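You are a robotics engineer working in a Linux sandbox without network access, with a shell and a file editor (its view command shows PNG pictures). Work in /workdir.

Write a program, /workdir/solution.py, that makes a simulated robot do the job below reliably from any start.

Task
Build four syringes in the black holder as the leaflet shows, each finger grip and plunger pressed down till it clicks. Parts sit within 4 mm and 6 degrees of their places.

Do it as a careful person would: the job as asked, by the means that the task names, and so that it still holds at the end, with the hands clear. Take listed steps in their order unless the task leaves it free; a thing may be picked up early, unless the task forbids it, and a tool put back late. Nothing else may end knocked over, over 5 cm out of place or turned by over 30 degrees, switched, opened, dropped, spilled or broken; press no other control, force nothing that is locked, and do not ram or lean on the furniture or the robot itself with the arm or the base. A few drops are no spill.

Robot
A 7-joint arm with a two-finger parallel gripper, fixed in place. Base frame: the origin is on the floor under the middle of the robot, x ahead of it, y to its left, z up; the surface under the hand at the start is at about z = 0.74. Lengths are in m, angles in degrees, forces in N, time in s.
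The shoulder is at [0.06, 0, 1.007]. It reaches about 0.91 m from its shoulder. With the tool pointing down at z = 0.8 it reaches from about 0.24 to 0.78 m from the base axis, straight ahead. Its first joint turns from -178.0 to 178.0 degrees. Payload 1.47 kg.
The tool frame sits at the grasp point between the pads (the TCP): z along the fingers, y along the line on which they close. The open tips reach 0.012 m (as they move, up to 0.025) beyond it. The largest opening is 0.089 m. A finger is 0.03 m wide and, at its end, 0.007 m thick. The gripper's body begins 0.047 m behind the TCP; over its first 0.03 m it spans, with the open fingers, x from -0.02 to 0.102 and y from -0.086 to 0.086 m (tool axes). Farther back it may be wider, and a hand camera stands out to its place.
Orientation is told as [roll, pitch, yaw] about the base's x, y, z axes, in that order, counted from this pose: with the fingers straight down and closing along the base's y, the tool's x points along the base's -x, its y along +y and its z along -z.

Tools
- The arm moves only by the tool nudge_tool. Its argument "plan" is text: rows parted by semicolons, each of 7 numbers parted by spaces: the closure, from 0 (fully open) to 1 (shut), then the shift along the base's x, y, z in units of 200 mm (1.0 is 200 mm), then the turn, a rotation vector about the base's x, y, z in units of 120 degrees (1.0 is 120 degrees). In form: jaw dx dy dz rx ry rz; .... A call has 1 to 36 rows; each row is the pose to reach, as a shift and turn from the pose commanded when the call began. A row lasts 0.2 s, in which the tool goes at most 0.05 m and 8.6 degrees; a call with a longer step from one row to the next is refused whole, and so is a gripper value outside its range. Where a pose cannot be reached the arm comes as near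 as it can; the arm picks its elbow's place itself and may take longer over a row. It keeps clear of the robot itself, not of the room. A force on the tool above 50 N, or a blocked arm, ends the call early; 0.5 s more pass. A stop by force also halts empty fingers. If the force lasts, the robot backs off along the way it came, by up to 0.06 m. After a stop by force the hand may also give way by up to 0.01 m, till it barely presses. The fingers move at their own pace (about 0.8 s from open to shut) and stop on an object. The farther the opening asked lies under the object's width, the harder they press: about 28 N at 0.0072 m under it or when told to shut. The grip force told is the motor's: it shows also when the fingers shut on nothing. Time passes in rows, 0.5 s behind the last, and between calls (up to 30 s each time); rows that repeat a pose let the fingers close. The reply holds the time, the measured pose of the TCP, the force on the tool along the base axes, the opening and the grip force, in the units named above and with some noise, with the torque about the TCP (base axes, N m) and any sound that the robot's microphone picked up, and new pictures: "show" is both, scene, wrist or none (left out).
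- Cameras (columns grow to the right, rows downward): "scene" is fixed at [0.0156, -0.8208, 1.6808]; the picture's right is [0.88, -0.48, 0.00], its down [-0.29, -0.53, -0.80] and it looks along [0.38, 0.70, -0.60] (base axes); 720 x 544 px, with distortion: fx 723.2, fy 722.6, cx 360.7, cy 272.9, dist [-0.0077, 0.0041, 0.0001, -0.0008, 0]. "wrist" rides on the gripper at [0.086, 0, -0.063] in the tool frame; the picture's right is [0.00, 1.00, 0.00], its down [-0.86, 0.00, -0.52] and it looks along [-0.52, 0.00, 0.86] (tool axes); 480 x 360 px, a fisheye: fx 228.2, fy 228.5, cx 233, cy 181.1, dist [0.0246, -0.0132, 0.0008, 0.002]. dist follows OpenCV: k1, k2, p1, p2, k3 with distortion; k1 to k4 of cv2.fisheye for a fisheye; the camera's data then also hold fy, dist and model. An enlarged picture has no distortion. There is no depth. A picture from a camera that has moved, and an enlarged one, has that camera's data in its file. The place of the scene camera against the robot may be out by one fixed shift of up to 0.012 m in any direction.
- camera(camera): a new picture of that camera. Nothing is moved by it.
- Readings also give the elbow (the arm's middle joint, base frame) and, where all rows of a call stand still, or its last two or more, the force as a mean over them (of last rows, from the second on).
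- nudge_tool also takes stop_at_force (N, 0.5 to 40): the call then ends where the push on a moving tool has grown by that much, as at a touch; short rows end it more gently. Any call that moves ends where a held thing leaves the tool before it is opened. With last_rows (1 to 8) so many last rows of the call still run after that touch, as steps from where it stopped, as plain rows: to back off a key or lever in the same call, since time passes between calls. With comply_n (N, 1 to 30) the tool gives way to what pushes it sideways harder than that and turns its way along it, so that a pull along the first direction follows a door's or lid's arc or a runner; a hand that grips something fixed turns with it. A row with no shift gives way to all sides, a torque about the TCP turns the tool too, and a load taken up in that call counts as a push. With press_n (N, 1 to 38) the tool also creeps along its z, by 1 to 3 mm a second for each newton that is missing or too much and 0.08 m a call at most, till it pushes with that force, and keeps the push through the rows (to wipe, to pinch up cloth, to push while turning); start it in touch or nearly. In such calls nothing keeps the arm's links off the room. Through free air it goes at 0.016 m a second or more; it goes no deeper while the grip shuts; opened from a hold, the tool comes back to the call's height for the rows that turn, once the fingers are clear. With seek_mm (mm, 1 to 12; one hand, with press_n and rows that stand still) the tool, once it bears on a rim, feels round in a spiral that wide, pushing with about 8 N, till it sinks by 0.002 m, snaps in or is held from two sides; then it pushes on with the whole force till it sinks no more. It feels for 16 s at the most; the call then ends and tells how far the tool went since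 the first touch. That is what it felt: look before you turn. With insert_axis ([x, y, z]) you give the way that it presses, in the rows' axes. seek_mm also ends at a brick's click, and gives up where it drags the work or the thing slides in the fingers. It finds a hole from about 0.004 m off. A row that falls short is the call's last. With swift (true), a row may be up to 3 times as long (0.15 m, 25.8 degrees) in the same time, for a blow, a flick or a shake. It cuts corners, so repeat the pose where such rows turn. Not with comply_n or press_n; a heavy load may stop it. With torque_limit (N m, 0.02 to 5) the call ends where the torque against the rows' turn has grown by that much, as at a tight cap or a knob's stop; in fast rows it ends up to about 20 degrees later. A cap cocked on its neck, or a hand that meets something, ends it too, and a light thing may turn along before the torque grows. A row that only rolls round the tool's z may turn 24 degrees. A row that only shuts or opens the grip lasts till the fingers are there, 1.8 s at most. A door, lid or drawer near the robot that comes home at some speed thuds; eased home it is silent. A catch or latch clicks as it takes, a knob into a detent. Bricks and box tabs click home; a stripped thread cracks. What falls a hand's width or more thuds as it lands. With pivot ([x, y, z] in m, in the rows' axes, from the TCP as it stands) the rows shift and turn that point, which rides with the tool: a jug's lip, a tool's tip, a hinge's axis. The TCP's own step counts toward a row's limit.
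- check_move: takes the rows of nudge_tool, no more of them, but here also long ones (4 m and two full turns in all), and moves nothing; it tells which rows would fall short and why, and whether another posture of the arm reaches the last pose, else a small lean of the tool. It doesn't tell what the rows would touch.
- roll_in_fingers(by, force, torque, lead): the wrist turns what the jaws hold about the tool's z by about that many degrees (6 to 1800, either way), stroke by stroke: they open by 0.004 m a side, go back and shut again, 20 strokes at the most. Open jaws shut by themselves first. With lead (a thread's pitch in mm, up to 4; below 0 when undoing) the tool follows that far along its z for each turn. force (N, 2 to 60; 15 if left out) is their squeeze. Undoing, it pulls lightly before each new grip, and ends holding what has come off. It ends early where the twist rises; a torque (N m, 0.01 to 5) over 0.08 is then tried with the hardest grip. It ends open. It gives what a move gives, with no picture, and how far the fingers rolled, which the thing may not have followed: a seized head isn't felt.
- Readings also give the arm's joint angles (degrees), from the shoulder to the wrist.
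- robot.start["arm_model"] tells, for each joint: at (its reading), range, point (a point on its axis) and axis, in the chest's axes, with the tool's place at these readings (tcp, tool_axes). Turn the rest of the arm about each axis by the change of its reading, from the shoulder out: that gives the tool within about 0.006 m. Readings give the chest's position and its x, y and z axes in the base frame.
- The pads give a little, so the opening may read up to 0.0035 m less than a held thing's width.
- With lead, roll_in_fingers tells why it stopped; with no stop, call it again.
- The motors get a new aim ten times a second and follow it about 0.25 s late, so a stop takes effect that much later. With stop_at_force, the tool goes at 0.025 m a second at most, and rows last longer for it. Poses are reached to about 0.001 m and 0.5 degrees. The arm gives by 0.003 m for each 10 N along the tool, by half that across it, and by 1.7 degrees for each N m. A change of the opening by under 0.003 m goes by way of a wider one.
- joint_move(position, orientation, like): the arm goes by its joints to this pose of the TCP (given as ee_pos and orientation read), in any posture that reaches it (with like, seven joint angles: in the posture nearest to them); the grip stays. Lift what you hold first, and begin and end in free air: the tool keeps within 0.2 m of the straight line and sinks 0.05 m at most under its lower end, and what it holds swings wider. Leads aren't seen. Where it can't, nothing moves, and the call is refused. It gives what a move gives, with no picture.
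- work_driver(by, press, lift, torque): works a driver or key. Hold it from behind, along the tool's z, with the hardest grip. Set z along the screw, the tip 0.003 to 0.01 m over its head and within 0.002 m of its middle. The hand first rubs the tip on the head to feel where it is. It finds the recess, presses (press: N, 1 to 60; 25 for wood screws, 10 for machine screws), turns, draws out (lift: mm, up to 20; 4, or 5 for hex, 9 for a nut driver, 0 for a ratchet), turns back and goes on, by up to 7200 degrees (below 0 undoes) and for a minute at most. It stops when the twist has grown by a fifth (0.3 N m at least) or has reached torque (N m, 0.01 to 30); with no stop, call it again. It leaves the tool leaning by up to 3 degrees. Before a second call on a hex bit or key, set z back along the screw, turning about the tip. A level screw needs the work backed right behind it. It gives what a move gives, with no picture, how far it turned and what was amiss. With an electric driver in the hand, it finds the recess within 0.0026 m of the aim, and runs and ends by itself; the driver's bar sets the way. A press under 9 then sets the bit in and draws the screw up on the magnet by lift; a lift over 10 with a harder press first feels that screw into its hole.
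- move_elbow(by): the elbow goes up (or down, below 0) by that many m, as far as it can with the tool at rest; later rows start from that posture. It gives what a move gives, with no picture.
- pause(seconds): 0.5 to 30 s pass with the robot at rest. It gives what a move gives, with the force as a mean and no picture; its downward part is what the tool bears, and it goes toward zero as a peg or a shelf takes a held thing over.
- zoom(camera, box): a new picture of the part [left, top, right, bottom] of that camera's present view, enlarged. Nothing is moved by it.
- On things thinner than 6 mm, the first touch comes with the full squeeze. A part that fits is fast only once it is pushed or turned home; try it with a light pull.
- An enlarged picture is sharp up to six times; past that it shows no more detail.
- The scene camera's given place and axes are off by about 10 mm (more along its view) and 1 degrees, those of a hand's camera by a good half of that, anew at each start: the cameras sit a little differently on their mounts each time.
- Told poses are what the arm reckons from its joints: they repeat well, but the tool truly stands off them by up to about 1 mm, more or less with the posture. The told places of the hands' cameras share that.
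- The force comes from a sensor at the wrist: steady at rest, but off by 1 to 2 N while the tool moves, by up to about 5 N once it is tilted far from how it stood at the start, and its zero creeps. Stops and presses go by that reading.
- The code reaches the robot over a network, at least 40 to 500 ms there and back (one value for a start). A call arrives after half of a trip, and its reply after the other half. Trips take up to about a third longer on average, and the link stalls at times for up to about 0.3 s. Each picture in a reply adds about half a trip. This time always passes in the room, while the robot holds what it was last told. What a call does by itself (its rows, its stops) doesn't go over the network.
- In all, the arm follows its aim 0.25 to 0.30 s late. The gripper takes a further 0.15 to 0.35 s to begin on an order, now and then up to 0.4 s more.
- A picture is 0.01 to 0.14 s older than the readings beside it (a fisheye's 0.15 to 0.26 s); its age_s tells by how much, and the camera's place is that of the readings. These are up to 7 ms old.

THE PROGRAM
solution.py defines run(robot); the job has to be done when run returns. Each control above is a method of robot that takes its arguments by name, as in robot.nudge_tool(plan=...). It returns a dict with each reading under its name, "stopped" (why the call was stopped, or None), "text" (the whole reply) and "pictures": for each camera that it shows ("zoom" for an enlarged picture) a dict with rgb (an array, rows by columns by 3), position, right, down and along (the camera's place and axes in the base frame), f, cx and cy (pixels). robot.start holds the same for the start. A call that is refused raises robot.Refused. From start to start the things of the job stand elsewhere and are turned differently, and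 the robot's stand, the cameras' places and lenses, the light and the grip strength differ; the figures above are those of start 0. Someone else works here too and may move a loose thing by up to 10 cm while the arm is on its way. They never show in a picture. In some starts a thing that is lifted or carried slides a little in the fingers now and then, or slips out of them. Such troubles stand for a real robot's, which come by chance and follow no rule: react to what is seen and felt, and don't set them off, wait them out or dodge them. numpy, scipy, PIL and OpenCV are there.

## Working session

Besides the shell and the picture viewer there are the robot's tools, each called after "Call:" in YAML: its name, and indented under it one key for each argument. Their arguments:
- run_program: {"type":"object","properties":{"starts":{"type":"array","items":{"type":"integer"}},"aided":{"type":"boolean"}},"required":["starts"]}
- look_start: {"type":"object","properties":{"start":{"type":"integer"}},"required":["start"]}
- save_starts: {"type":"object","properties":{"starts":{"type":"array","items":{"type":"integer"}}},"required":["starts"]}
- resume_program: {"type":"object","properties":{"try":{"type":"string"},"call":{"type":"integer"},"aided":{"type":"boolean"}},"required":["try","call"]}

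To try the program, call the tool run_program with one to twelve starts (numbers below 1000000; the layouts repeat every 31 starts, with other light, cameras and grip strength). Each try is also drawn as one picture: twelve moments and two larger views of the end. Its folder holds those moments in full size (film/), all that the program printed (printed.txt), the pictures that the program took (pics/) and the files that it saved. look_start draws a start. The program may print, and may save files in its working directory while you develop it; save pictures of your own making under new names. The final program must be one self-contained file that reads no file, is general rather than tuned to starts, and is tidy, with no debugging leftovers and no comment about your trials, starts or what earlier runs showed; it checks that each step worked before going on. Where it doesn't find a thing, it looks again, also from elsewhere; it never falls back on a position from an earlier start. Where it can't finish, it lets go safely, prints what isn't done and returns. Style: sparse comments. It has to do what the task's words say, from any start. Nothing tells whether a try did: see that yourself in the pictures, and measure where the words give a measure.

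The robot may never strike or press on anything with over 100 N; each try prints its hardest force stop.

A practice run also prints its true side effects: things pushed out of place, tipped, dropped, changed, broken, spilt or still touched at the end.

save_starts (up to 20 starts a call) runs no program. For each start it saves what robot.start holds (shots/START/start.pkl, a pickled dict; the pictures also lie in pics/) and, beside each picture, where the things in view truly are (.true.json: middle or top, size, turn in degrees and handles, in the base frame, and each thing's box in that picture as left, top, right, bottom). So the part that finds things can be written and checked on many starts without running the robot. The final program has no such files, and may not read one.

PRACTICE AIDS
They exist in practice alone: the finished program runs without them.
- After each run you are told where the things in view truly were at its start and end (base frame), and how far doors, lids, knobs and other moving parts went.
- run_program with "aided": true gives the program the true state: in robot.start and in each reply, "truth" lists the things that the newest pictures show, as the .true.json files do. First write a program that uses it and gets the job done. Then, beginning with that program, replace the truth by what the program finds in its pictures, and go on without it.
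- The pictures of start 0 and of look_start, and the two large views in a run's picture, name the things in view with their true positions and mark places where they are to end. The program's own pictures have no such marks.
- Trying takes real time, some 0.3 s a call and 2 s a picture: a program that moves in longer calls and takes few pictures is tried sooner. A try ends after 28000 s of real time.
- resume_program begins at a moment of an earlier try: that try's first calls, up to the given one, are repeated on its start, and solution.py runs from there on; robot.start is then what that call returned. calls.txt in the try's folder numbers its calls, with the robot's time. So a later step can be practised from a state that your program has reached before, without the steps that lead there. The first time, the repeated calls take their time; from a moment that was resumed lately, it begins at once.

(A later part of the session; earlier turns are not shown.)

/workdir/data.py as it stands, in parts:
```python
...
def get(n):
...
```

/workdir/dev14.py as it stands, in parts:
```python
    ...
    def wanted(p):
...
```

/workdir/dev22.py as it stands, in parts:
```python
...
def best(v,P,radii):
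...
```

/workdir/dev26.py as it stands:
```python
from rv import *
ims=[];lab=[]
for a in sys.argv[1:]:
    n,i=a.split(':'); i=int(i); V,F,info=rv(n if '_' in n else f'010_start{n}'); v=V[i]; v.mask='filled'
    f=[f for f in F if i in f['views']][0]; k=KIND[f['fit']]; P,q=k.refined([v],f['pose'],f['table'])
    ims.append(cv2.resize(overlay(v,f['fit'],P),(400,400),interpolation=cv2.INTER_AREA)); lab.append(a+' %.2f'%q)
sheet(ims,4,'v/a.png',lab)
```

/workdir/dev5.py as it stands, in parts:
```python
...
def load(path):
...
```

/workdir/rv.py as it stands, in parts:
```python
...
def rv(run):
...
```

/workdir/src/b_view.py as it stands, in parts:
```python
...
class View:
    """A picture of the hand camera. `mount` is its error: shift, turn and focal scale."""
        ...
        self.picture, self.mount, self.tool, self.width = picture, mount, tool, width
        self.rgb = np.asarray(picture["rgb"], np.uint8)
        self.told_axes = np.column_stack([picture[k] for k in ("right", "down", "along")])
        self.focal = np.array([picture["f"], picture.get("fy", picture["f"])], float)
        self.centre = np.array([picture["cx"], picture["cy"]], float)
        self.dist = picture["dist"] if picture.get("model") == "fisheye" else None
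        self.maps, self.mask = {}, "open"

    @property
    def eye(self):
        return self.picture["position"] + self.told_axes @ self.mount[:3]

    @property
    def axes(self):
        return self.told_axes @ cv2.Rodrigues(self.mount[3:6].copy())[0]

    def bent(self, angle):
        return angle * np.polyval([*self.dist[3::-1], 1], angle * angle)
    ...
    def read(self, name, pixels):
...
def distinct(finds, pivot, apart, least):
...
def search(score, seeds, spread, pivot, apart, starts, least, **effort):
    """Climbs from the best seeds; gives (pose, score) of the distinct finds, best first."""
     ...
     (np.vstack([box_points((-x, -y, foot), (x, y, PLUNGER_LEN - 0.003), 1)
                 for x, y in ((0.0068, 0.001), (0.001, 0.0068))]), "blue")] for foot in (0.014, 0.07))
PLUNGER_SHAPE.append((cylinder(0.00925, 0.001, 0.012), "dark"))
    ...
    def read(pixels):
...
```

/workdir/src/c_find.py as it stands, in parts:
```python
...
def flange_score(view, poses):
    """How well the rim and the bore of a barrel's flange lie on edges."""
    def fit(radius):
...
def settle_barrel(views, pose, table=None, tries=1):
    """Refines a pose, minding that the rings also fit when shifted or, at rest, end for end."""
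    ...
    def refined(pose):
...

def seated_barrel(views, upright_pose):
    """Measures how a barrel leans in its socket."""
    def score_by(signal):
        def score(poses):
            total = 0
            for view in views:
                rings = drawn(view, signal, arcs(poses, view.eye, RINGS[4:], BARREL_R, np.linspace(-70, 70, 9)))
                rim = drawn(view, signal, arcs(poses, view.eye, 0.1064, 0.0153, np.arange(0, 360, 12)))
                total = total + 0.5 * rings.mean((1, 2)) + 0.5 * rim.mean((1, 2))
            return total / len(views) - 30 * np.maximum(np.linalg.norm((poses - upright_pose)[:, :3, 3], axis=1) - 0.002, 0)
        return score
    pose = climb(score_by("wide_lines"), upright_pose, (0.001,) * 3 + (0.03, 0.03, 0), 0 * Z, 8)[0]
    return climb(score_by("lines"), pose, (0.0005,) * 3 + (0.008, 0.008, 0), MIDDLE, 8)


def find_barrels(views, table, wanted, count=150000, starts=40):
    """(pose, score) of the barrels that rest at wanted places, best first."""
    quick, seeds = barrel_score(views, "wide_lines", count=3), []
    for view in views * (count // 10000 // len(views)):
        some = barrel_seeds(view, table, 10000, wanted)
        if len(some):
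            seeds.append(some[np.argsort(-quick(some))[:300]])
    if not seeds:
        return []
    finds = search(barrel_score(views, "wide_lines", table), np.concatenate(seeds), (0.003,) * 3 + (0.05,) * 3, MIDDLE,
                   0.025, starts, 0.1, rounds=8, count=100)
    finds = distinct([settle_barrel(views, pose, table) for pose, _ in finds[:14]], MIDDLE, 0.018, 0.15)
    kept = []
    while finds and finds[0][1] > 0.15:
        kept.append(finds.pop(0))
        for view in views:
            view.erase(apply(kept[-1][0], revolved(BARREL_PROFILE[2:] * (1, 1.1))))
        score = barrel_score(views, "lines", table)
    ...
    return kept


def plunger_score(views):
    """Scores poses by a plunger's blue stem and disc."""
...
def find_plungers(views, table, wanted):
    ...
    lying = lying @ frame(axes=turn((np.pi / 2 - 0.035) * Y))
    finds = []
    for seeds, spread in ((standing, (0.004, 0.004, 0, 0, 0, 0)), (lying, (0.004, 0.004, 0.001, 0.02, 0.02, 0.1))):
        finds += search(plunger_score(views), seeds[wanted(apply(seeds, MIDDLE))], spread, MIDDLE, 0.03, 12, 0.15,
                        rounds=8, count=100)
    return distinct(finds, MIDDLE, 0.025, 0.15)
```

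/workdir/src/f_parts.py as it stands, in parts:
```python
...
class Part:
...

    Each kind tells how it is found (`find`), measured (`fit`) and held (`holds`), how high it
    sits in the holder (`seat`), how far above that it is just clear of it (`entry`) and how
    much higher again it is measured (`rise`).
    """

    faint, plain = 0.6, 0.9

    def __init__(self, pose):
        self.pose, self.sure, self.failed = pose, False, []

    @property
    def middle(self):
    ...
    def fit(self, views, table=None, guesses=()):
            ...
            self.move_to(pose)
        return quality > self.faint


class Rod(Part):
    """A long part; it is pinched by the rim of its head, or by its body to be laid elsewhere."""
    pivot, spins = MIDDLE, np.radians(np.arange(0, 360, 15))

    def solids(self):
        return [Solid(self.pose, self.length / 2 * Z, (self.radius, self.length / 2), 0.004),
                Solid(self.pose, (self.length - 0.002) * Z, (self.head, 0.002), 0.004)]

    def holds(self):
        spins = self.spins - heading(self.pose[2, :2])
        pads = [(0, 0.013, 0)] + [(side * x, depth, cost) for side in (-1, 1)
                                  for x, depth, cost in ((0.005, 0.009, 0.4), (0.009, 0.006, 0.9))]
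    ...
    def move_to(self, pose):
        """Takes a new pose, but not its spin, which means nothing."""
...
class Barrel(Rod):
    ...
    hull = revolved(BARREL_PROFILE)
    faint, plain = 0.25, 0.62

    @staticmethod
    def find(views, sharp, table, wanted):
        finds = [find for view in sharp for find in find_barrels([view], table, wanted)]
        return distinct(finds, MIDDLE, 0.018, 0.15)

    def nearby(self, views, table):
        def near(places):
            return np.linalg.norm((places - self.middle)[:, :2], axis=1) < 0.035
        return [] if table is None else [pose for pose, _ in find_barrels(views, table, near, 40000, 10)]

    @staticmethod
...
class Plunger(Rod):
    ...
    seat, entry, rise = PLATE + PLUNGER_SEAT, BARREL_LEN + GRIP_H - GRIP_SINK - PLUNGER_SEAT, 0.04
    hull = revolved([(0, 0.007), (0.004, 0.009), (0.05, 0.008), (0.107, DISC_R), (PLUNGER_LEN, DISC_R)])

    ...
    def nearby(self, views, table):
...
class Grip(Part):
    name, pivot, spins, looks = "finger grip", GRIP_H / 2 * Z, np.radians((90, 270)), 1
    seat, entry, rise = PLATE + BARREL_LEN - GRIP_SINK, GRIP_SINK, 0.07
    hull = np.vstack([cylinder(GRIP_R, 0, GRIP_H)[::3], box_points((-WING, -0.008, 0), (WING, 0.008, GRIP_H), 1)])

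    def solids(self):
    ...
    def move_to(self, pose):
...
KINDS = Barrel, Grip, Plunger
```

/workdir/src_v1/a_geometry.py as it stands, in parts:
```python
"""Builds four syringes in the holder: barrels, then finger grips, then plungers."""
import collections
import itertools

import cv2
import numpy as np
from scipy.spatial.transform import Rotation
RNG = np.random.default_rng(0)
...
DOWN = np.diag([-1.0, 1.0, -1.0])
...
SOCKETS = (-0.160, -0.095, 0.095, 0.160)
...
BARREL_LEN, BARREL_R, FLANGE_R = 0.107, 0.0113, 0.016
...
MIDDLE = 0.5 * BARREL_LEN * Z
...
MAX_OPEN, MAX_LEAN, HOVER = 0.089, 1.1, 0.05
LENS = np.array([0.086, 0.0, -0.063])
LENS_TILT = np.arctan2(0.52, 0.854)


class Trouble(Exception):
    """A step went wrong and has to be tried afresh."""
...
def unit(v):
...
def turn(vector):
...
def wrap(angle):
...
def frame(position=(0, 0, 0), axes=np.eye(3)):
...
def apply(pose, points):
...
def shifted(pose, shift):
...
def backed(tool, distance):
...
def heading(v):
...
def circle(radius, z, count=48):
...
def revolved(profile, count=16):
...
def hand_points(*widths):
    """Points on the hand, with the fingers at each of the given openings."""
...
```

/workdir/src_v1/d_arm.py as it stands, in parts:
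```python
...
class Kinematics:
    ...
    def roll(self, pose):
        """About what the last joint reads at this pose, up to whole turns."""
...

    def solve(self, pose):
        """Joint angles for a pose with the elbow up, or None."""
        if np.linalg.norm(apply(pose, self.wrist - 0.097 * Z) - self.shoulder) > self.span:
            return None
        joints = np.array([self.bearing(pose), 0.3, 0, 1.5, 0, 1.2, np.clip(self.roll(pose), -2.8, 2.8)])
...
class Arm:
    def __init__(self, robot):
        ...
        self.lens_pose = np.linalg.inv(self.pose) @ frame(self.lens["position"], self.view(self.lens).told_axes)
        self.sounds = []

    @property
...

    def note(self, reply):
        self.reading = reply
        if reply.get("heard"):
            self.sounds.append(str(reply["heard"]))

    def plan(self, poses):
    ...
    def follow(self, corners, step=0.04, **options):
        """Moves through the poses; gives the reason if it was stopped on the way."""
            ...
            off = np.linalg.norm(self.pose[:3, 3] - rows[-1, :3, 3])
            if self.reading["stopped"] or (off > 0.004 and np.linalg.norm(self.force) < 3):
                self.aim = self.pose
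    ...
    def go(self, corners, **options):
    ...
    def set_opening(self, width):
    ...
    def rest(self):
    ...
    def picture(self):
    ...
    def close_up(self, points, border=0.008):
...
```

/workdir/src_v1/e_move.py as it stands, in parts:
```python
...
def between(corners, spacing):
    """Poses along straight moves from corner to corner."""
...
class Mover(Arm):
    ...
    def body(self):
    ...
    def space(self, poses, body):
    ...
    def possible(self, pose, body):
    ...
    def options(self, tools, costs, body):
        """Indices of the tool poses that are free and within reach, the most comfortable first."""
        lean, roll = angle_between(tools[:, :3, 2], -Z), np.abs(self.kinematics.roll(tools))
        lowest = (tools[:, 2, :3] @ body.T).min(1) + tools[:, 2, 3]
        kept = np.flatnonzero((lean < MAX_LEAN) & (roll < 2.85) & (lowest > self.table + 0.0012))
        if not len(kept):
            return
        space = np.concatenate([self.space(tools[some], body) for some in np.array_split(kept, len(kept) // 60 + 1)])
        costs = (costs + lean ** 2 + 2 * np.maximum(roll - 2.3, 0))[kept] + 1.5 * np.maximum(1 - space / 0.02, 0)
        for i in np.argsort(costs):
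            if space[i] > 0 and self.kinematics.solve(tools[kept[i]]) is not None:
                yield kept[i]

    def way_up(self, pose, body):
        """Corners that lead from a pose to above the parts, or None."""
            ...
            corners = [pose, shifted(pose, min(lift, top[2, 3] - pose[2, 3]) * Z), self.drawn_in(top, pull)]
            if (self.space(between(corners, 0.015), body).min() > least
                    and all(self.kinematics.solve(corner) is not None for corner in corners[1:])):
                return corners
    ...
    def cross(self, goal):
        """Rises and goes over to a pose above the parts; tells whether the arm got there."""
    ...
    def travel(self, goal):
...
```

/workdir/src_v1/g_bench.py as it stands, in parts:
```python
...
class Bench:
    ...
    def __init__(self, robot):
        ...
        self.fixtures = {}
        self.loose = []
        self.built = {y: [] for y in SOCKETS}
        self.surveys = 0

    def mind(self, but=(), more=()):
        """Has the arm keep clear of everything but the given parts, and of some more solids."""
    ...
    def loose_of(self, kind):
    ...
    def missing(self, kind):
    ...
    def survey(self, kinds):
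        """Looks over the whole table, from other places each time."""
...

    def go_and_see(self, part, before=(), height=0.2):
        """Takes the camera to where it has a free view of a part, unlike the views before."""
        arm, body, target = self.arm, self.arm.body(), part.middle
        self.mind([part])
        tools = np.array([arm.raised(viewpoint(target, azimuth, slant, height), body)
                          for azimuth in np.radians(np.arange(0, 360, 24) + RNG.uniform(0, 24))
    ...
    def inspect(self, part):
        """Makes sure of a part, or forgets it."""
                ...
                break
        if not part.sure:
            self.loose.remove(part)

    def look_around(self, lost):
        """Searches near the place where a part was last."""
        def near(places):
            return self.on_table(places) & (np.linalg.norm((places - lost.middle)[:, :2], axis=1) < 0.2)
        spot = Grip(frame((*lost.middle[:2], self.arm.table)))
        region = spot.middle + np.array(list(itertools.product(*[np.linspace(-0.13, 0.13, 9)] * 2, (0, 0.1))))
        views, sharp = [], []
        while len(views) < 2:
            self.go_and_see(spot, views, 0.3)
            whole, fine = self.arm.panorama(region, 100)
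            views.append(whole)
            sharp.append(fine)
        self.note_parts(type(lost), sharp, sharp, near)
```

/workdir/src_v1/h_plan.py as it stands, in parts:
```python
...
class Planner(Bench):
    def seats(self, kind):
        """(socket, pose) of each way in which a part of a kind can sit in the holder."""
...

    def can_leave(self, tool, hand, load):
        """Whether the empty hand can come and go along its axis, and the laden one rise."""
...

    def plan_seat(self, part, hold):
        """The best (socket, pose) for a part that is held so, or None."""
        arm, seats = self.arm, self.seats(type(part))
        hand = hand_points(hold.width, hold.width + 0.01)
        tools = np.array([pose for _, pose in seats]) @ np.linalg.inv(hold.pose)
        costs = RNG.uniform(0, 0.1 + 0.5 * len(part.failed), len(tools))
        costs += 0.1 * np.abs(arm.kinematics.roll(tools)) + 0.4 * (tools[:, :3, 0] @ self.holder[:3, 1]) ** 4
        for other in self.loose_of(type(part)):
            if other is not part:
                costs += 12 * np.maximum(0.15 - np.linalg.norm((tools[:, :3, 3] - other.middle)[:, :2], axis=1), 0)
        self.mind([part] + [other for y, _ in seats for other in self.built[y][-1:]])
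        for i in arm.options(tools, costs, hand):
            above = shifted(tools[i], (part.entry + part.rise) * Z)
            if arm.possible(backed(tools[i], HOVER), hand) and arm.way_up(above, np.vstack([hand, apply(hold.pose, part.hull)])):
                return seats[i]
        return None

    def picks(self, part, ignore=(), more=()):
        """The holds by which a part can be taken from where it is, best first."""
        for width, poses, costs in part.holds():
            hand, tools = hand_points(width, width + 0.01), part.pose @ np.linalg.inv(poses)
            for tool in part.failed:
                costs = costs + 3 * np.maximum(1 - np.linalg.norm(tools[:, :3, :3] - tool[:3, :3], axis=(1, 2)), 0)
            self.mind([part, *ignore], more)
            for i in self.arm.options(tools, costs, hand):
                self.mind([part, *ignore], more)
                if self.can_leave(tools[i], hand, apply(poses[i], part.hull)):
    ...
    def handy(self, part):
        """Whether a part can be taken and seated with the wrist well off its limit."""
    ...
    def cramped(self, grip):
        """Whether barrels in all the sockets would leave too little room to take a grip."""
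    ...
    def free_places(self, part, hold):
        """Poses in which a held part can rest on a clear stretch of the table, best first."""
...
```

View /workdir/v/a.png

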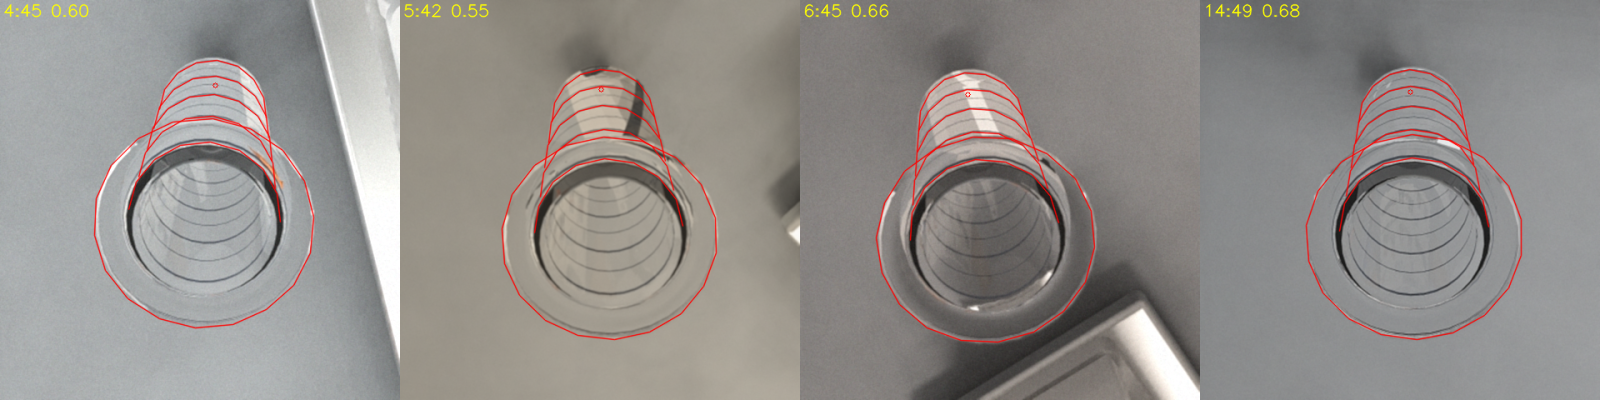

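```bash
cd /workdir && python3 - <<'E'
def sub(path,old,new,count=1):
    s=open(path).read(); assert old in s,(path,old); open(path,'w').write(s.replace(old,new,count))
p='src/c_find.py'
s=open(p).read(); a=s.index('def seated_barrel('); b=s.index('def find_barrels(')
s=s[:a]+'''def seated_barrel(view, upright_pose):
    """How a barrel leans in its socket, and how plainly its flange shows."""
    leans = np.array([(x, y, 0) for x, y in itertools.product(np.arange(-0.06, 0.06, 0.003), repeat=2)])
    poses = upright_pose @ frame(axes=turn(leans))
    scores = flange_score(view, poses) - 20 * (leans ** 2).sum(1)
    return poses[scores.argmax()], scores.max()


'''+s[b:]
open(p,'w').write(s)
E
cat > dev29.py <<'E'
from rv import *
S=[(r,i,View(d['picture'],d['mount'],d['tool'],d['width']),P,t) for r,i,d,P,t in pickle.load(open('seated.pkl','rb'))]
O=[]
for r,i,v,P,t in S:
    Q,s=seated_barrel(v,P); o=(apply(Q,BARREL_LEN*Z)-apply(P,BARREL_LEN*Z))*1000
    d=unit((P[:3,3]-v.eye)*(1,1,0)); gone=r=='010_start10' and i>86
    O.append((o@d,o@np.cross(Z,d),s,t['tilt'],gone))
    if gone or t['tilt']>0 or s<0.3 or np.linalg.norm(o)>1.8: print(r[9:],i,o.round(1),'%.2f'%s,t['tilt'],gone)
O=np.array(O); k=(O[:,3]==0)&(O[:,4]==0); print(O[k].mean(0).round(2),O[k].std(0).round(2),np.sort(O[k,2])[:6].round(2))
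E
python3 dev29.py; cat > dev30.py <<'E'
from rv import *
Q=[]
for run in sys.argv[1:]:
    V,F,info=rv(run)
    for f in [f for f in F if f['fit']!='barrel' and f['table'] is not None][::4]:
        v=V[f['views'][0]]; b=Barrel(frame((*f['pose'][:2,3],0.74)))
        if min([np.linalg.norm((t['centre']-b.middle)[:2]) for t in v.truth if t['name']=='glass barrel']+[1])<0.07: continue
        finds=[b.refined([v],P,0.74) for P in [b.pose]+b.nearby([v],0.74)]; Q.append(max(q for _,q in finds)); v.maps.clear()
print(np.sort(Q).round(2))
E
python3 dev30.py 010_start0 010_start4 010_start14 & python3 dev30.py 010_start5 010_start7 010_start9; wait
```

```text
10 86 [ 0.6 -1.3 -0. ] 0.57 1 False
10 87 [-1.3  0.  -0. ] 0.29 0 True
10 88 [-2.9 -2.2 -0.1] 0.33 0 True
10 89 [-2.2 -2.9 -0.1] 0.30 0 True
10 90 [-1.   0.6 -0. ] 0.24 0 True
10 91 [ 0.3 -2.6 -0. ] 0.25 0 True
10 92 [ 0.3 -3.5 -0.1] 0.26 0 True
10 93 [ 1.9  1.  -0. ] 0.30 0 True
10 94 [ 1.  -2.2 -0. ] 0.39 0 True
10 95 [ 0.6 -1.  -0. ] 0.38 0 True
4 83 [ 0.6 -2.6 -0. ] 0.67 3 False
5 70 [ 2.2 -1.  -0. ] 0.52 2 False
7 81 [ 0.6  0.3 -0. ] 0.56 1 False
7 84 [ 0.3  1.3 -0. ] 0.61 1 False
8 59 [ 1.  -2.2 -0. ] 0.67 2 False
[-0.42 -0.06  0.58  0.    0.  ] [0.39 0.45 0.07 0.   0.  ] [0.37 0.39 0.48 0.48 0.49 0.5 ]
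[0.09 0.1  0.21 0.21 0.22 0.22 0.22 0.23 0.24 0.25 0.25 0.25 0.26 0.26
 0.27 0.27 0.29 0.3  0.31]
[0.1  0.18 0.2  0.2  0.21 0.21 0.22 0.23 0.23 0.23 0.24 0.24 0.24 0.24
 0.24 0.25 0.25 0.26 0.27 0.27 0.3  0.31]
```

```bash
cd /workdir
cat > dev31.py <<'E'
from rv import *
import re
K=Kinematics(get(10)['start']); R=[]
for f in glob.glob('runs/010_*/calls.log'):
    for l in open(f):
        m=re.search(r'\} [\d.]+ (\[.*?\]) (\[.*?\]) \[.*?\] [\d.]+ (\[.*?\])',l)
        if m and 'pause' in l or (m and 'start10' in f):
            p,o,q=(np.array(eval(x)) for x in m.groups()); P=frame(p,Rotation.from_euler('xyz',o,degrees=True).as_matrix()@DOWN)
            if q[3]<70:
                s=K.solve(P); R.append((q[3],np.linalg.norm(apply(P,K.wrist-0.097*Z)-K.shoulder)/K.span,np.nan if s is None else np.degrees(s[3]),q[2],q[4]))
R=np.array(sorted(R)); print(K.span,K.wrist); print(R[:14].round(2)); print(R[14::len(R)//14].round(2))
E
python3 dev31.py; awk '/^115 /{p=1} p{print} /^119 /{exit}' runs/010_start10/calls.log | cut -c1-420; grep -m1 -B1 -A3 "fell short\|fall" runs/010_start10/calls.txt | cut -c1-300
```

```text
0.7188120683366672 [ 1.98399912e-05 -2.00399977e-08 -1.49800032e-01]
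[[ 19.6    1.01    nan  27.   -50.3 ]
 [ 19.6    1.01    nan  27.   -50.3 ]
 [ 20.     1.      nan  30.6  -55.5 ]
 [ 21.     1.01    nan  18.5  -41.5 ]
 [ 21.2    0.99  29.18  14.4  -54.7 ]
 [ 21.3    1.      nan  29.8  -53.9 ]
 [ 21.3    1.01    nan  11.5   11.6 ]
 [ 21.4    1.01    nan  18.5  -41.2 ]
 [ 21.4    1.01    nan  18.5  -41.2 ]
 [ 21.4    1.01    nan  17.6  -40.1 ]
 [ 21.5    1.01    nan  28.6  -52.3 ]
 [ 21.9    1.01    nan  17.   -39.4 ]
 [ 22.2    1.01    nan  14.7  -37.  ]
 [ 22.5    1.01    nan   2.5  -25.  ]]
[[ 22.7    1.01    nan  15.1  -37.1 ]
 [ 38.1    0.99  41.72  28.3  -56.2 ]
 [ 42.     0.99  42.35  19.7  -16.1 ]
 [ 46.4    0.98  48.94  30.   -55.9 ]
 [ 48.1    0.97  48.72  -9.9  -36.4 ]
 [ 51.3    0.96  54.26  14.4  -61.2 ]
 [ 53.7    0.98  53.95 -10.6   -3.  ]
 [ 54.6    0.97  57.04  57.   -45.  ]
 [ 56.9    0.97  57.03  12.1   -8.8 ]
 [ 59.8    0.96  60.37 -22.5   18.7 ]
 [ 62.5    0.95  63.5  -37.8   26.4 ]
 [ 64.5    0.95  64.69 -14.     9.7 ]
 [ 66.7    0.94  66.68  16.4   -6.7 ]
 [ 68.3    0.93  70.76 -60.7   44.1 ]]
115 nudge_tool 3 {'stop_at_force': 8} 245.8 [0.7659, 0.3742, 0.8599] [0.1, -29.1, -16.9] [-0.6, 1.0, -1.1] 0.0317 [28.8, 78.1, 30.6, 20.0, -55.5, 69.2, -118.4] None None
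## PICKED barrel swing 30.0 roll 0.0 at [ 52.7   0.  102.9] w 32/52 width 0.0317 q [  29.   78.   31.   20.  -56.   69. -118.]
116 nudge_tool 36 {} 247.5 [0.7647, 0.3729, 0.8896] [0.3, -29.3, -16.8] [-0.7, 1.1, -1.0] 0.0317 [28.5, 74.8, 29.8, 21.3, -53.9, 70.6, -119.2] None None
117 nudge_tool 18 {} 248.9 [0.7628, 0.3727, 0.9093] [0.4, -29.4, -16.8] [-0.7, 0.8, -1.1] 0.0317 [28.8, 73.0, 28.6, 21.5, -52.3, 71.7, -119.9] None None
## unwound [  29.   73.   29.   22.  -52.   72. -120.]
118 nudge_tool 35 {} 250.4 [0.7612, 0.3717, 0.9207] [0.4, -29.4, -16.8] [-0.8, 1.0, -1.0] 0.0317 [29.6, 72.8, 27.0, 19.6, -50.3, 73.0, -121.2] None None
119 pause  {'seconds': 0.5} 251.7 [0.7612, 0.3718, 0.9209] [0.5, -29.4, -16.8] [-0.6, 0.9, -1.0] 0.0317 [29.6, 72.8, 27.0, 19.6, -50.3, 72.9, -121.2] None None
```

```bash
cd /workdir && cat > dev32.py <<'E'
from rv import *
for run in sys.argv[1:]:
    V,F,info=rv(run); W=[v for v in V[1:31] if v.dist is not None]
    for v in W: v.mount=info['mount']
    f=find_plungers(W,0.74,lambda p:np.ones(len(p),bool))
    T=np.array([t['centre'] for v in W for t in v.truth if t['name']=='plunger'])
    print(run,len(W),' '.join('%s%.2f%s'%('S' if P[2,2]>.9 else 'L',q,'*' if np.linalg.norm(T-apply(P,MIDDLE),axis=1).min()<0.012 else '') for P,q in f[:14]))
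E
python3 dev32.py 010_start4 010_start6 010_start0 010_start2 010_start14 & python3 dev32.py 010_start5 010_start7 010_start9 010_start10 010_start13; wait
```

```text
010_start4 6 S0.55* S0.52* S0.50* S0.45* L0.34 L0.34 L0.30 L0.29 L0.28 L0.28 L0.27 S0.19
010_start6 6 S0.40* S0.36* S0.36* L0.34 S0.34* L0.33 L0.31 L0.29 L0.25 L0.24 L0.23 L0.21 S0.21
010_start0 6 S0.50* S0.49* S0.49* S0.47* L0.23 L0.22 L0.22 L0.21 L0.21 L0.20 S0.19 L0.18 L0.17
010_start2 6 S0.54* S0.53* S0.53* S0.52* L0.29 L0.29 L0.29 L0.27 L0.25 L0.24 L0.23
010_start14 6 S0.52* S0.49* S0.47* S0.42* L0.40 L0.34 L0.33 L0.33 L0.30 L0.26 L0.25
010_start5 6 S0.53* S0.50* S0.47* S0.43* L0.29 L0.26 L0.25 L0.25 L0.22 L0.21 L0.20 L0.19 L0.19 L0.19
010_start7 6 S0.51* S0.50* S0.45* S0.45* L0.20 L0.20 L0.20 L0.20 L0.20 L0.19 L0.19 L0.19 L0.19 L0.18
010_start9 6 S0.54* S0.52* S0.52* S0.52* L0.26 L0.25 L0.24 L0.22 L0.22 L0.22 L0.22 L0.22 L0.21 S0.20
010_start10 6 S0.55* S0.55* S0.55* S0.52* L0.31 L0.31 L0.28 L0.26 L0.25 L0.25 L0.25 L0.24 L0.24 L0.22
010_start13 6 S0.55* S0.54* S0.54* S0.52* L0.29 L0.28 L0.25 L0.23 L0.22 L0.22 L0.22 L0.21 L0.20 L0.18
```

```bash
cd /workdir && python3 - <<'E'
def sub(path,old,new,count=1):
    s=open(path).read(); assert old in s,(path,old); open(path,'w').write(s.replace(old,new,count))
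p='src/c_find.py'
sub(p,'''    finds = []
    for seeds, spread in ((standing, (0.004, 0.004, 0, 0, 0, 0)), (lying, (0.004, 0.004, 0.001, 0.02, 0.02, 0.1))):
        finds += search(plunger_score(views), seeds[wanted(apply(seeds, MIDDLE))], spread, MIDDLE, 0.03, 12, 0.15,
                        rounds=8, count=100)
    return distinct(finds, MIDDLE, 0.025, 0.15)
''','''    finds = []
    for seeds, spread, trust in ((standing, (0.004, 0.004, 0, 0, 0, 0), 1.4),
                                 (lying, (0.004, 0.004, 0.001, 0.02, 0.02, 0.1), 1)):
        finds += [(pose, trust * score) for pose, score in search(
            plunger_score(views), seeds[wanted(apply(seeds, MIDDLE))], spread, MIDDLE, 0.03, 20, 0.15, rounds=8, count=100)]
    return distinct(finds, MIDDLE, 0.025, 0.15)
''')
sub('src/b_view.py','for foot in (0.014, 0.07))','for foot in (0.014, 0.087))')
p='src/d_arm.py'
sub(p,'''    def solve(self, pose):
        """Joint angles for a pose with the elbow up, or None."""
        if np.linalg.norm(apply(pose, self.wrist - 0.097 * Z) - self.shoulder) > self.span:
''','''    def stretch(self, pose):
        """How far the arm is stretched at a pose; 1 is straight."""
        return np.linalg.norm(apply(pose, self.wrist - 0.097 * Z) - self.shoulder, axis=-1) / self.span

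    def solve(self, pose):
        """Joint angles for a pose with the elbow up, or None."""
        if self.stretch(pose) > 0.995:
''')
sub(p,'''        self.sounds = []
''','''        self.clicks = 0
''')
sub(p,'''        if reply.get("heard"):
            self.sounds.append(str(reply["heard"]))
''','''        self.clicks += "snap" in str(reply.get("heard"))
''')
s=open(p).read(); a=s.index('    @property\n    def force'); b=s.index('    def note(')
s=s[:a]+s[b:]; s=s.replace('np.linalg.norm(self.force) < 3','np.linalg.norm(self.reading["wrist_force"]) < 3'); open(p,'w').write(s)
p='src/e_move.py'
sub(p,'''        lowest = (tools[:, 2, :3] @ body.T).min(1) + tools[:, 2, 3]
        kept = np.flatnonzero((lean < MAX_LEAN) & (roll < 2.85) & (lowest > self.table + 0.0012))
''','''        lowest, stretch = (tools[:, 2, :3] @ body.T).min(1) + tools[:, 2, 3], self.kinematics.stretch(tools)
        kept = np.flatnonzero((lean < MAX_LEAN) & (roll < 2.85) & (lowest > self.table + 0.0012) & (stretch < 0.995))
''')
sub(p,'''        costs = (costs + lean ** 2 + 2 * np.maximum(roll - 2.3, 0))[kept] + 1.5 * np.maximum(1 - space / 0.02, 0)
        for i in np.argsort(costs):
            if space[i] > 0 and self.kinematics.solve(tools[kept[i]]) is not None:
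                yield kept[i]
''','''        costs = costs + lean ** 2 + 2 * np.maximum(roll - 2.3, 0) + 30 * np.maximum(stretch - 0.95, 0)
        costs = costs[kept] + 1.5 * np.maximum(1 - space / 0.02, 0)
        for i in kept[space > 0][np.argsort(costs[space > 0])][:120]:
            if self.kinematics.solve(tools[i]) is not None:
                yield i
''')
sub(p,'''            if (self.space(between(corners, 0.015), body).min() > least
                    and all(''','''            if (self.kinematics.stretch(corners[-1]) < max(0.975, self.kinematics.stretch(pose) + 0.001)
                    and self.space(between(corners, 0.015), body).min() > least
                    and all(''')
p='src/f_parts.py'
sub(p,'''    faint, plain = 0.25, 0.62
''','''    faint, plain, play = 0.42, 0.7, 0.01
''')
sub(p,'''    Each kind tells how it is found (`find`), measured (`fit`) and held (`holds`), how high it
    sits in the holder (`seat`), how far above that it is just clear of it (`entry`) and how
    much higher again it is measured (`rise`).
    """

    faint, plain = 0.6, 0.9

    def __init__(self, pose):
        self.pose, self.sure, self.failed = pose, False, []
''','''    Each kind tells how it is found, measured and held, how high it sits in the holder (`seat`),
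    how far above that it is just clear (`entry`), how far below that it is caught (`play`) and
    how far above that it is measured (`rise`). A fit under `faint` is none; over `plain` it is the best.
    """
    faint, plain = 0.6, 0.9

    def __init__(self, pose):
        self.pose, self.failed = pose, []
        self.sure = self.clicked = False
        self.corrections = 0
''')
sub(p,'''        return quality > self.faint


class Rod''','''        return quality > self.faint

    def fit_seated(self, view, table, seat):
        """Measures the part on its way into a seat or in it; tells whether it is there."""
        before = self.pose
        if self.fit([view], table, [shifted(seat, z * Z) for z in np.arange(0, self.entry, 0.012)]):
            off = self.middle - apply(seat, self.pivot)
            if np.linalg.norm(off[:2]) < 0.012 and -0.006 < off[2] < self.entry + 0.006:
                return True
        self.pose = before
        return False


class Rod''')
sub(p,'''    @staticmethod
    def refined(views, pose, table):
        return settle_barrel(views, pose, table, 4)
''','''    @staticmethod
    def refined(views, pose, table):
        return settle_barrel(views, pose, table, 4)

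    def fit_seated(self, view, table, seat):
        pose, score = seated_barrel(view, seat)
        if score > 0.3:
            self.move_to(pose)
        return score > 0.3
''')
sub(p,'''    hull = revolved([(0, 0.007)''','''    play = 0.008
    hull = revolved([(0, 0.007)''')
sub(p,'''GRIP_SINK, 0.07
''','''GRIP_SINK, 0.07
    play = 0.0025
''')
p='src/g_bench.py'
sub(p,'''    def mind(self''','''    def seat_of(self, kind, socket, spin=np.pi / 2):
        return self.holder @ frame((0, socket, kind.seat), turn(spin * Z))

    def mind(self''')
sub(p,'''        self.loose = []
        self.built''','''        self.loose, self.lost = [], []
        self.built''')
sub(p,'''        if not part.sure:
            self.loose.remove(part)
''','''        if not part.sure:
            self.loose.remove(part)
            self.lost += [part] * bool(part.failed)

    def confirm(self, socket):
        """Looks from where the hand is whether a socket's topmost part is there; gives the picture."""
        stack = self.built[socket]
        seat = self.seat_of(type(stack[-1]), socket)
        top = apply(seat, stack[-1].hull)
        points = np.vstack([top, stack[-1].points, apply(self.seat_of(Grip, socket), Grip.hull)])
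        view = self.arm.close_up(points[points[:, 2] > self.arm.table + 0.08], 0.012)
        stack[-1].sure = all(part.fit_seated(view, self.arm.table, self.seat_of(type(part), socket))
                             for part in stack[:0:-1] or stack)
        return view

    def check(self, socket):
        """Makes sure of a socket's topmost part, or counts it as lost."""
        stack, views = self.built[socket], []
        while not stack[-1].sure and len(views) < 3:
            self.go_and_see(Grip(self.seat_of(Grip, socket)), views, 0.17, stack)
            views.append(self.confirm(socket))
        if not stack[-1].sure:
            self.lost.append(stack.pop())
            for part in stack:
                part.sure = False
            raise Trouble(f"a {self.lost[-1].name} is not in its place")
''')
sub(p,'''    def go_and_see(self, part, before=(), height=0.2):''','''    def go_and_see(self, part, before=(), height=0.2, ignore=()):''')
sub(p,'''        self.mind([part])
        tools = np.array([arm.raised''','''        self.mind([part, *ignore])
        tools = np.array([arm.raised''')
p='src/h_plan.py'
s=open(p).read(); a=s.index('    def seats(self'); b=s.index('    def can_leave')
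s=s[:a]+'''    def open_sockets(self, kind):
        return [y for y, stack in self.built.items() if len(stack) == KINDS.index(kind) and (not stack or stack[-1].sure)]

'''+s[b:]
a=s.index('    def plan_seat('); b=s.index('    def picks(')
s=s[:a]+'''    def plan_seat(self, part, hold):
        """The best (socket, pose) for a part that is held so, or None."""
        arm, kind, hand = self.arm, type(part), hand_points(hold.width, hold.width + 0.01)
        others = [other.middle[:2] for other in self.loose_of(kind) if other is not part]

        def crowding(socket):
            gaps = np.linalg.norm(np.reshape(others, (-1, 2)) - apply(self.holder, socket * Y)[:2], axis=1)
            return 12 * np.maximum(0.15 - gaps, 0).sum() + RNG.uniform(0, 0.1 + 0.5 * len(part.failed))

        for socket in sorted(self.open_sockets(kind), key=crowding):
            seats = np.array([self.seat_of(kind, socket, spin) for spin in kind.spins])
            tools = seats @ np.linalg.inv(hold.pose)
            costs = RNG.uniform(0, 0.1 + 0.5 * len(part.failed), len(tools))
            costs += 0.1 * np.abs(arm.kinematics.roll(tools)) + 0.4 * (tools[:, :3, 0] @ self.holder[:3, 1]) ** 4
            self.mind([part, *self.built[socket][-1:]])
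            for i in itertools.islice(arm.options(tools, costs, hand), 6):
                above = shifted(tools[i], (part.entry + part.rise) * Z)
                if (arm.possible(backed(tools[i], HOVER), hand)
                        and arm.way_up(above, np.vstack([hand, apply(hold.pose, part.hull)]))):
                    return socket, seats[i]
        return None

'''+s[b:]
s=s.replace('for i in self.arm.options(tools, costs, hand):\n                self.mind([part, *ignore], more)','for i in itertools.islice(self.arm.options(tools, costs, hand), 40):\n                self.mind([part, *ignore], more)')
open(p,'w').write(s)
E
cat > src/i_job.py <<'E'


# ---------------------------------------------------------------- building

class Builder(Planner):
    def __init__(self, robot):
        super().__init__(robot)
        self.held = self.hold = None
        self.looked_over = False

    def gather(self, kind):
        """Makes sure of as many loose parts of a kind as are still needed."""
        for surveys in range(3):
            while True:
                parts = self.loose_of(kind)
                if sum(part.sure for part in parts) >= self.missing(kind):
                    self.loose = [part for part in self.loose if part.sure or part not in parts]
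                    self.lost = [part for part in self.lost if not isinstance(part, kind)]
                    return
                doubtful = [part for part in parts if not part.sure]
                if self.lost:
                    self.look_around(self.lost.pop())
                elif doubtful:
                    self.inspect(max(doubtful, key=lambda part: len(part.failed)))
                else:
                    break
            if parts and surveys:
                return
            self.survey([kind])
        raise Trouble(f"no {kind.name} is to be found")

    def carry(self, part, hold):
        self.held, self.hold = part, hold
        self.arm.load = np.zeros((0, 3)) if part is None else apply(hold.pose, part.hull)

    def holding(self):
        return self.held is not None and self.arm.width > 0.5 * self.hold.width

    def let_go(self, gape):
        self.arm.set_opening(gape)
        self.carry(None, None)
        self.arm.follow([backed(self.arm.aim, HOVER)], step=0.012)
        self.arm.rest()

    def look_again(self, part):
        before = part.points
        if not part.fit([self.arm.close_up(before, 0.012)], self.arm.table) or np.abs(part.points - before).max() > 0.006:
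            part.sure = False
            raise Trouble(f"a {part.name} is not where it was")

    def grasp(self, part, hold):
        arm, grasp = self.arm, np.linalg.inv(hold.pose)
        part.failed.append(part.pose @ grasp)
        self.mind()
        arm.set_opening(hold.gape)
        arm.travel(backed(part.pose @ grasp, HOVER))
        self.look_again(part)
        try:
            arm.go([backed(part.pose @ grasp, HOVER - 0.01), part.pose @ grasp], step=0.005, stop_at_force=4)
            arm.rest()
            self.look_again(part)
            arm.go([part.pose @ grasp], step=0.002, stop_at_force=4)
            arm.set_opening(0)
            if not hold.width - 0.005 < arm.width < hold.width + 0.003:
                raise Trouble(f"the fingers missed a {part.name}")
        except Trouble:
            part.sure = False
            self.let_go(hold.gape)
            raise
        self.carry(part, hold)
        part.failed.clear()

    def pick(self, part, hold):
        self.grasp(part, hold)
        self.loose.remove(part)
        self.mind()
        self.arm.go([shifted(self.arm.aim, 0.005 * Z)], step=0.003, stop_at_force=8)

    def tool_for(self, pose, shift):
        return shifted(pose, shift) @ np.linalg.inv(self.hold.pose)

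    def height_over(self, goal):
        return (self.arm.pose @ self.hold.pose - goal)[2, 3]

    def measure(self, also=()):
        """Measures how the part sits in the fingers; gives the picture."""
        arm, part = self.arm, self.held
        part.pose = arm.pose @ self.hold.pose
        view = arm.close_up(np.vstack([part.points, *also]), 0.012)
        if isinstance(part, Plunger):
            view.mask = "filled"
        pinch = arm.pose @ frame(0.014 * Z)
        swings = np.radians([(0, swing, 0) for swing in (-24, -16, -8, 8, 16, 24)] + [(-9, 0, 0), (9, 0, 0)])
        if not part.fit([view], None, pinch @ frame(axes=turn(swings)) @ np.linalg.inv(pinch) @ part.pose):
            raise Trouble(f"the {part.name} is hard to make out in the fingers")
        self.carry(part, self.hold._replace(pose=np.linalg.inv(arm.pose) @ part.pose))
        return view

    def mouth(self, socket, view):
        """How far the opening that takes the next part lies off its socket's axis."""
        for part in self.built[socket][-1:]:
            part.sure = part.fit_seated(view, self.arm.table, self.seat_of(type(part), socket))
            if not part.sure:
                raise Trouble(f"a {part.name} is not to be seen in its place")
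            top = apply(part.pose, part.hull[:, 2].max() * Z)
            return (top - apply(self.holder, socket * Y)) * (1, 1, 0)
        return 0 * Z

    def press_to(self, tools, force, step=0.0015):
        """Goes slowly through poses or to a touch; tells whether it touched."""
        stopped = self.arm.follow(tools, step=step, stop_at_force=force)
        if stopped and "force" not in stopped:
            raise Trouble(stopped)
        return bool(stopped)

    def push_home(self, goal, off):
        """Lowers the held part till it is home or stuck; tells whether it is caught in its seat."""
        part, clicks = self.held, self.arm.clicks
        if isinstance(part, Rod):
            ways = [off + (part.entry - 0.012) * Z, 0.004 * Z]
            ways = [self.tool_for(goal, way) for way in ways if way[2] < self.height_over(goal)]
            if ways and self.press_to(ways, 5, 0.004) and self.height_over(goal) > part.entry - part.play:
                return False
            off = 0 * Z
        for force in (4, 7, 11):
            touched = self.press_to([self.tool_for(goal, off - 0.007 * Z)], force)
            if self.arm.clicks > clicks or (isinstance(part, Barrel) and touched and self.height_over(goal) < 0.003):
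                return True
            if self.height_over(goal) > part.entry - part.play:
                return False
        return True

    def leave(self, socket, clicks):
        """Lets go of the part in a socket and looks how it sits."""
        part = self.held
        part.pose = self.arm.pose @ self.hold.pose
        if part not in self.built[socket]:
            self.built[socket].append(part)
        self.built[socket][-1].sure = False
        self.let_go(self.hold.width + 0.01)
        part.clicked |= self.arm.clicks > clicks
        self.confirm(socket)

    def seat(self, socket, goal):
        arm, part = self.arm, self.held
        part.failed.append(goal)
        self.mind()
        arm.travel(self.tool_for(goal, (part.entry + part.rise) * Z))
        off = self.mouth(socket, self.measure([apply(goal, circle(0.025, part.entry + z, 8)) for z in (0, -0.02)]))
        clicks = arm.clicks
        try:
            arm.go([self.tool_for(goal, off + (part.entry + z) * Z) for z in (0.012, 0.004)], step=0.012)
            if not self.push_home(goal, off):
                self.press_to([shifted(arm.aim, (part.entry + 0.008 - self.height_over(goal)) * Z)], 10, 0.004)
                if arm.clicks == clicks:
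                    raise Trouble(f"a {part.name} did not go in")
                self.press_to([self.tool_for(goal, -0.002 * Z)], 3)
        except Trouble:
            arm.rest()
            if self.holding() and arm.clicks == clicks and self.height_over(goal) > part.entry - part.play:
                raise
        part.failed.clear()
        self.leave(socket, clicks)

    def astray(self, socket):
        """How far a socket's finger grip is off its place, and by how much it is turned."""
        pose, seat = self.built[socket][1].pose, self.seat_of(Grip, socket)
        return np.linalg.norm((pose - seat)[:2, 3]), abs(wrap(2 * (heading(pose[:3, 0]) - heading(seat[:3, 0])))) / 2

    def amiss(self, socket, slack=0.6):
        """The parts in a socket that have not clicked or sit askew."""
        stack = self.built[socket]
        askew = len(stack) > 1 and np.any(np.array(self.astray(socket)) > slack * np.array([0.004, np.radians(5.5)]))
        return [part for part in stack[:0:-1] if not part.clicked or (askew and part is stack[1])]

    def correct(self, socket, part):
        """Takes hold of a part in its socket, sets it straight and presses it home."""
        arm, kind = self.arm, type(part)
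        part.corrections += 1
        hold = next(self.picks(part, self.built[socket]), None)
        if hold is None:
            raise Trouble(f"a {part.name} in the holder cannot be reached")
        self.built[socket][-1].sure = False
        self.grasp(part, hold)
        clicks = arm.clicks
        try:
            goal = max((self.seat_of(kind, socket, spin) for spin in kind.spins), key=lambda s: s[:3, 0] @ part.pose[:3, 0])
            self.press_to([self.tool_for(goal, max(0.0005, self.height_over(goal)) * Z)], 8)
            if not part.clicked:
                self.push_home(goal, 0 * Z)
        finally:
            self.leave(socket, clicks)

    def set_aside(self):
        """Puts the held part down on a clear stretch of the table, if it can, where it is easy to take."""
        arm, part, places = self.arm, self.held, []
        for pose in itertools.islice(self.free_places(part, self.hold), 25):
            places.append(pose)
            if not self.open_sockets(type(part)) or self.handy(type(part)(pose)):
                places = [pose]
                break
        if not places:
            raise Trouble(f"there is no room to put a {part.name} down")
        self.mind()
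        arm.travel(self.tool_for(places[0], 0.03 * Z))
        with contextlib.suppress(Trouble):
            self.measure()
        self.press_to([self.tool_for(places[0], 0.006 * Z)], 4, 0.005)
        self.press_to([self.tool_for(places[0], -0.004 * Z)], 3)
        self.loose.append(type(part)(arm.pose @ self.hold.pose))
        self.loose[-1].failed.append(arm.pose)
        self.let_go(self.hold.width + 0.02)

    def clear_holder(self):
        """Moves away a grip that barrels in the holder would hem in; tells whether it did."""
        for grip in self.loose_of(Grip):
            if len(grip.failed) < 2 and self.cramped(grip) and next(self.picks(grip), None):
                if grip.sure:
                    self.pick(grip, next(self.picks(grip)))
                else:
                    self.inspect(grip)
                return True
        return False

    def take(self, kind):
        self.gather(kind)
        if kind is Barrel and self.clear_holder():
            return
        parts = sorted(self.loose_of(kind), key=lambda part: (len(part.failed), -round(part.pose[2, 2])))
        for plan in (self.plan_pick, lambda part: next(self.picks(part), None)):
            for part in parts:
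                hold = plan(part)
                if hold is not None:
                    return self.pick(part, hold)
        for part in parts:
            part.sure = False
        raise Trouble(f"no {kind.name} can be reached")

    def next_step(self):
        """The thing to do next, or None when all is done."""
        if self.holder is None:
            return self.calibrate
        if not self.surveys:
            return partial(self.survey, KINDS)
        kind = next((kind for kind in KINDS if self.missing(kind)), None)
        if self.held is not None:
            plan = type(self.held) is kind and len(self.held.failed) < 5 and self.plan_seat(self.held, self.hold)
            return partial(self.seat, *plan) if plan else self.set_aside
        for socket, stack in self.built.items():
            if stack and not stack[-1].sure:
                return partial(self.check, socket)
            for part in self.amiss(socket):
                if part.corrections < 3:
                    return partial(self.correct, socket, part)
        if kind is not None:
            return partial(self.take, kind)
        return None if self.looked_over else self.look_over

    def look_over(self):
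        self.looked_over = True
        for stack in self.built.values():
            stack[-1].sure = False

    def recover(self):
        self.arm.rest()
        if self.held is not None and not self.holding():
            self.held.pose = self.arm.pose @ self.hold.pose
            self.lost.append(self.held)
            self.carry(None, None)

    def attempt(self, step):
        """Does a step; tells whether it went well."""
        try:
            step()
        except (Trouble, self.arm.robot.Refused) as trouble:
            print(f"Setback: {trouble}.")
            self.recover()
            return False
        return True

    def build(self):
        setbacks = 0
        for _ in range(MAX_STEPS):
            step = self.next_step()
            if step is None or setbacks > MAX_SETBACKS:
                break
            setbacks += not self.attempt(step)
        for _ in range(3):
            if self.held is not None:
                self.attempt(self.set_aside)
        self.mind()
        self.attempt(self.arm.unwind)

    def report(self):
        faults = [f"{self.missing(kind)} x {kind.name} not fitted" for kind in KINDS if self.missing(kind)]
        faults += [f"a {part.name} is not properly seated" for socket in SOCKETS for part in self.amiss(socket, 1)]
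        print("Not done: " + "; ".join(faults) + "." if faults else "All four syringes are built.")


def run(robot):
    builder = Builder(robot)
    builder.build()
    builder.report()
E
python3 - <<'E'
def sub(path,old,new,count=1):
    s=open(path).read(); assert old in s,(path,old); open(path,'w').write(s.replace(old,new,count))
p='/workdir/src/a_geometry.py'
sub(p,'import collections\nimport itertools\n','import collections\nimport contextlib\nimport itertools\nfrom functools import partial\n')
sub(p,'LENS_TILT = np.arctan2(0.52, 0.854)\n','MAX_STEPS, MAX_SETBACKS = 120, 24\n')
E
grep -n "LENS_TILT\|STEADY\|\.force\b\|sounds" src/*.py
```

```text
src/c_find.py:6:STEADY = np.array([0.01, 0.01, 0.003, 0.01, 0.01, 0.1])
```

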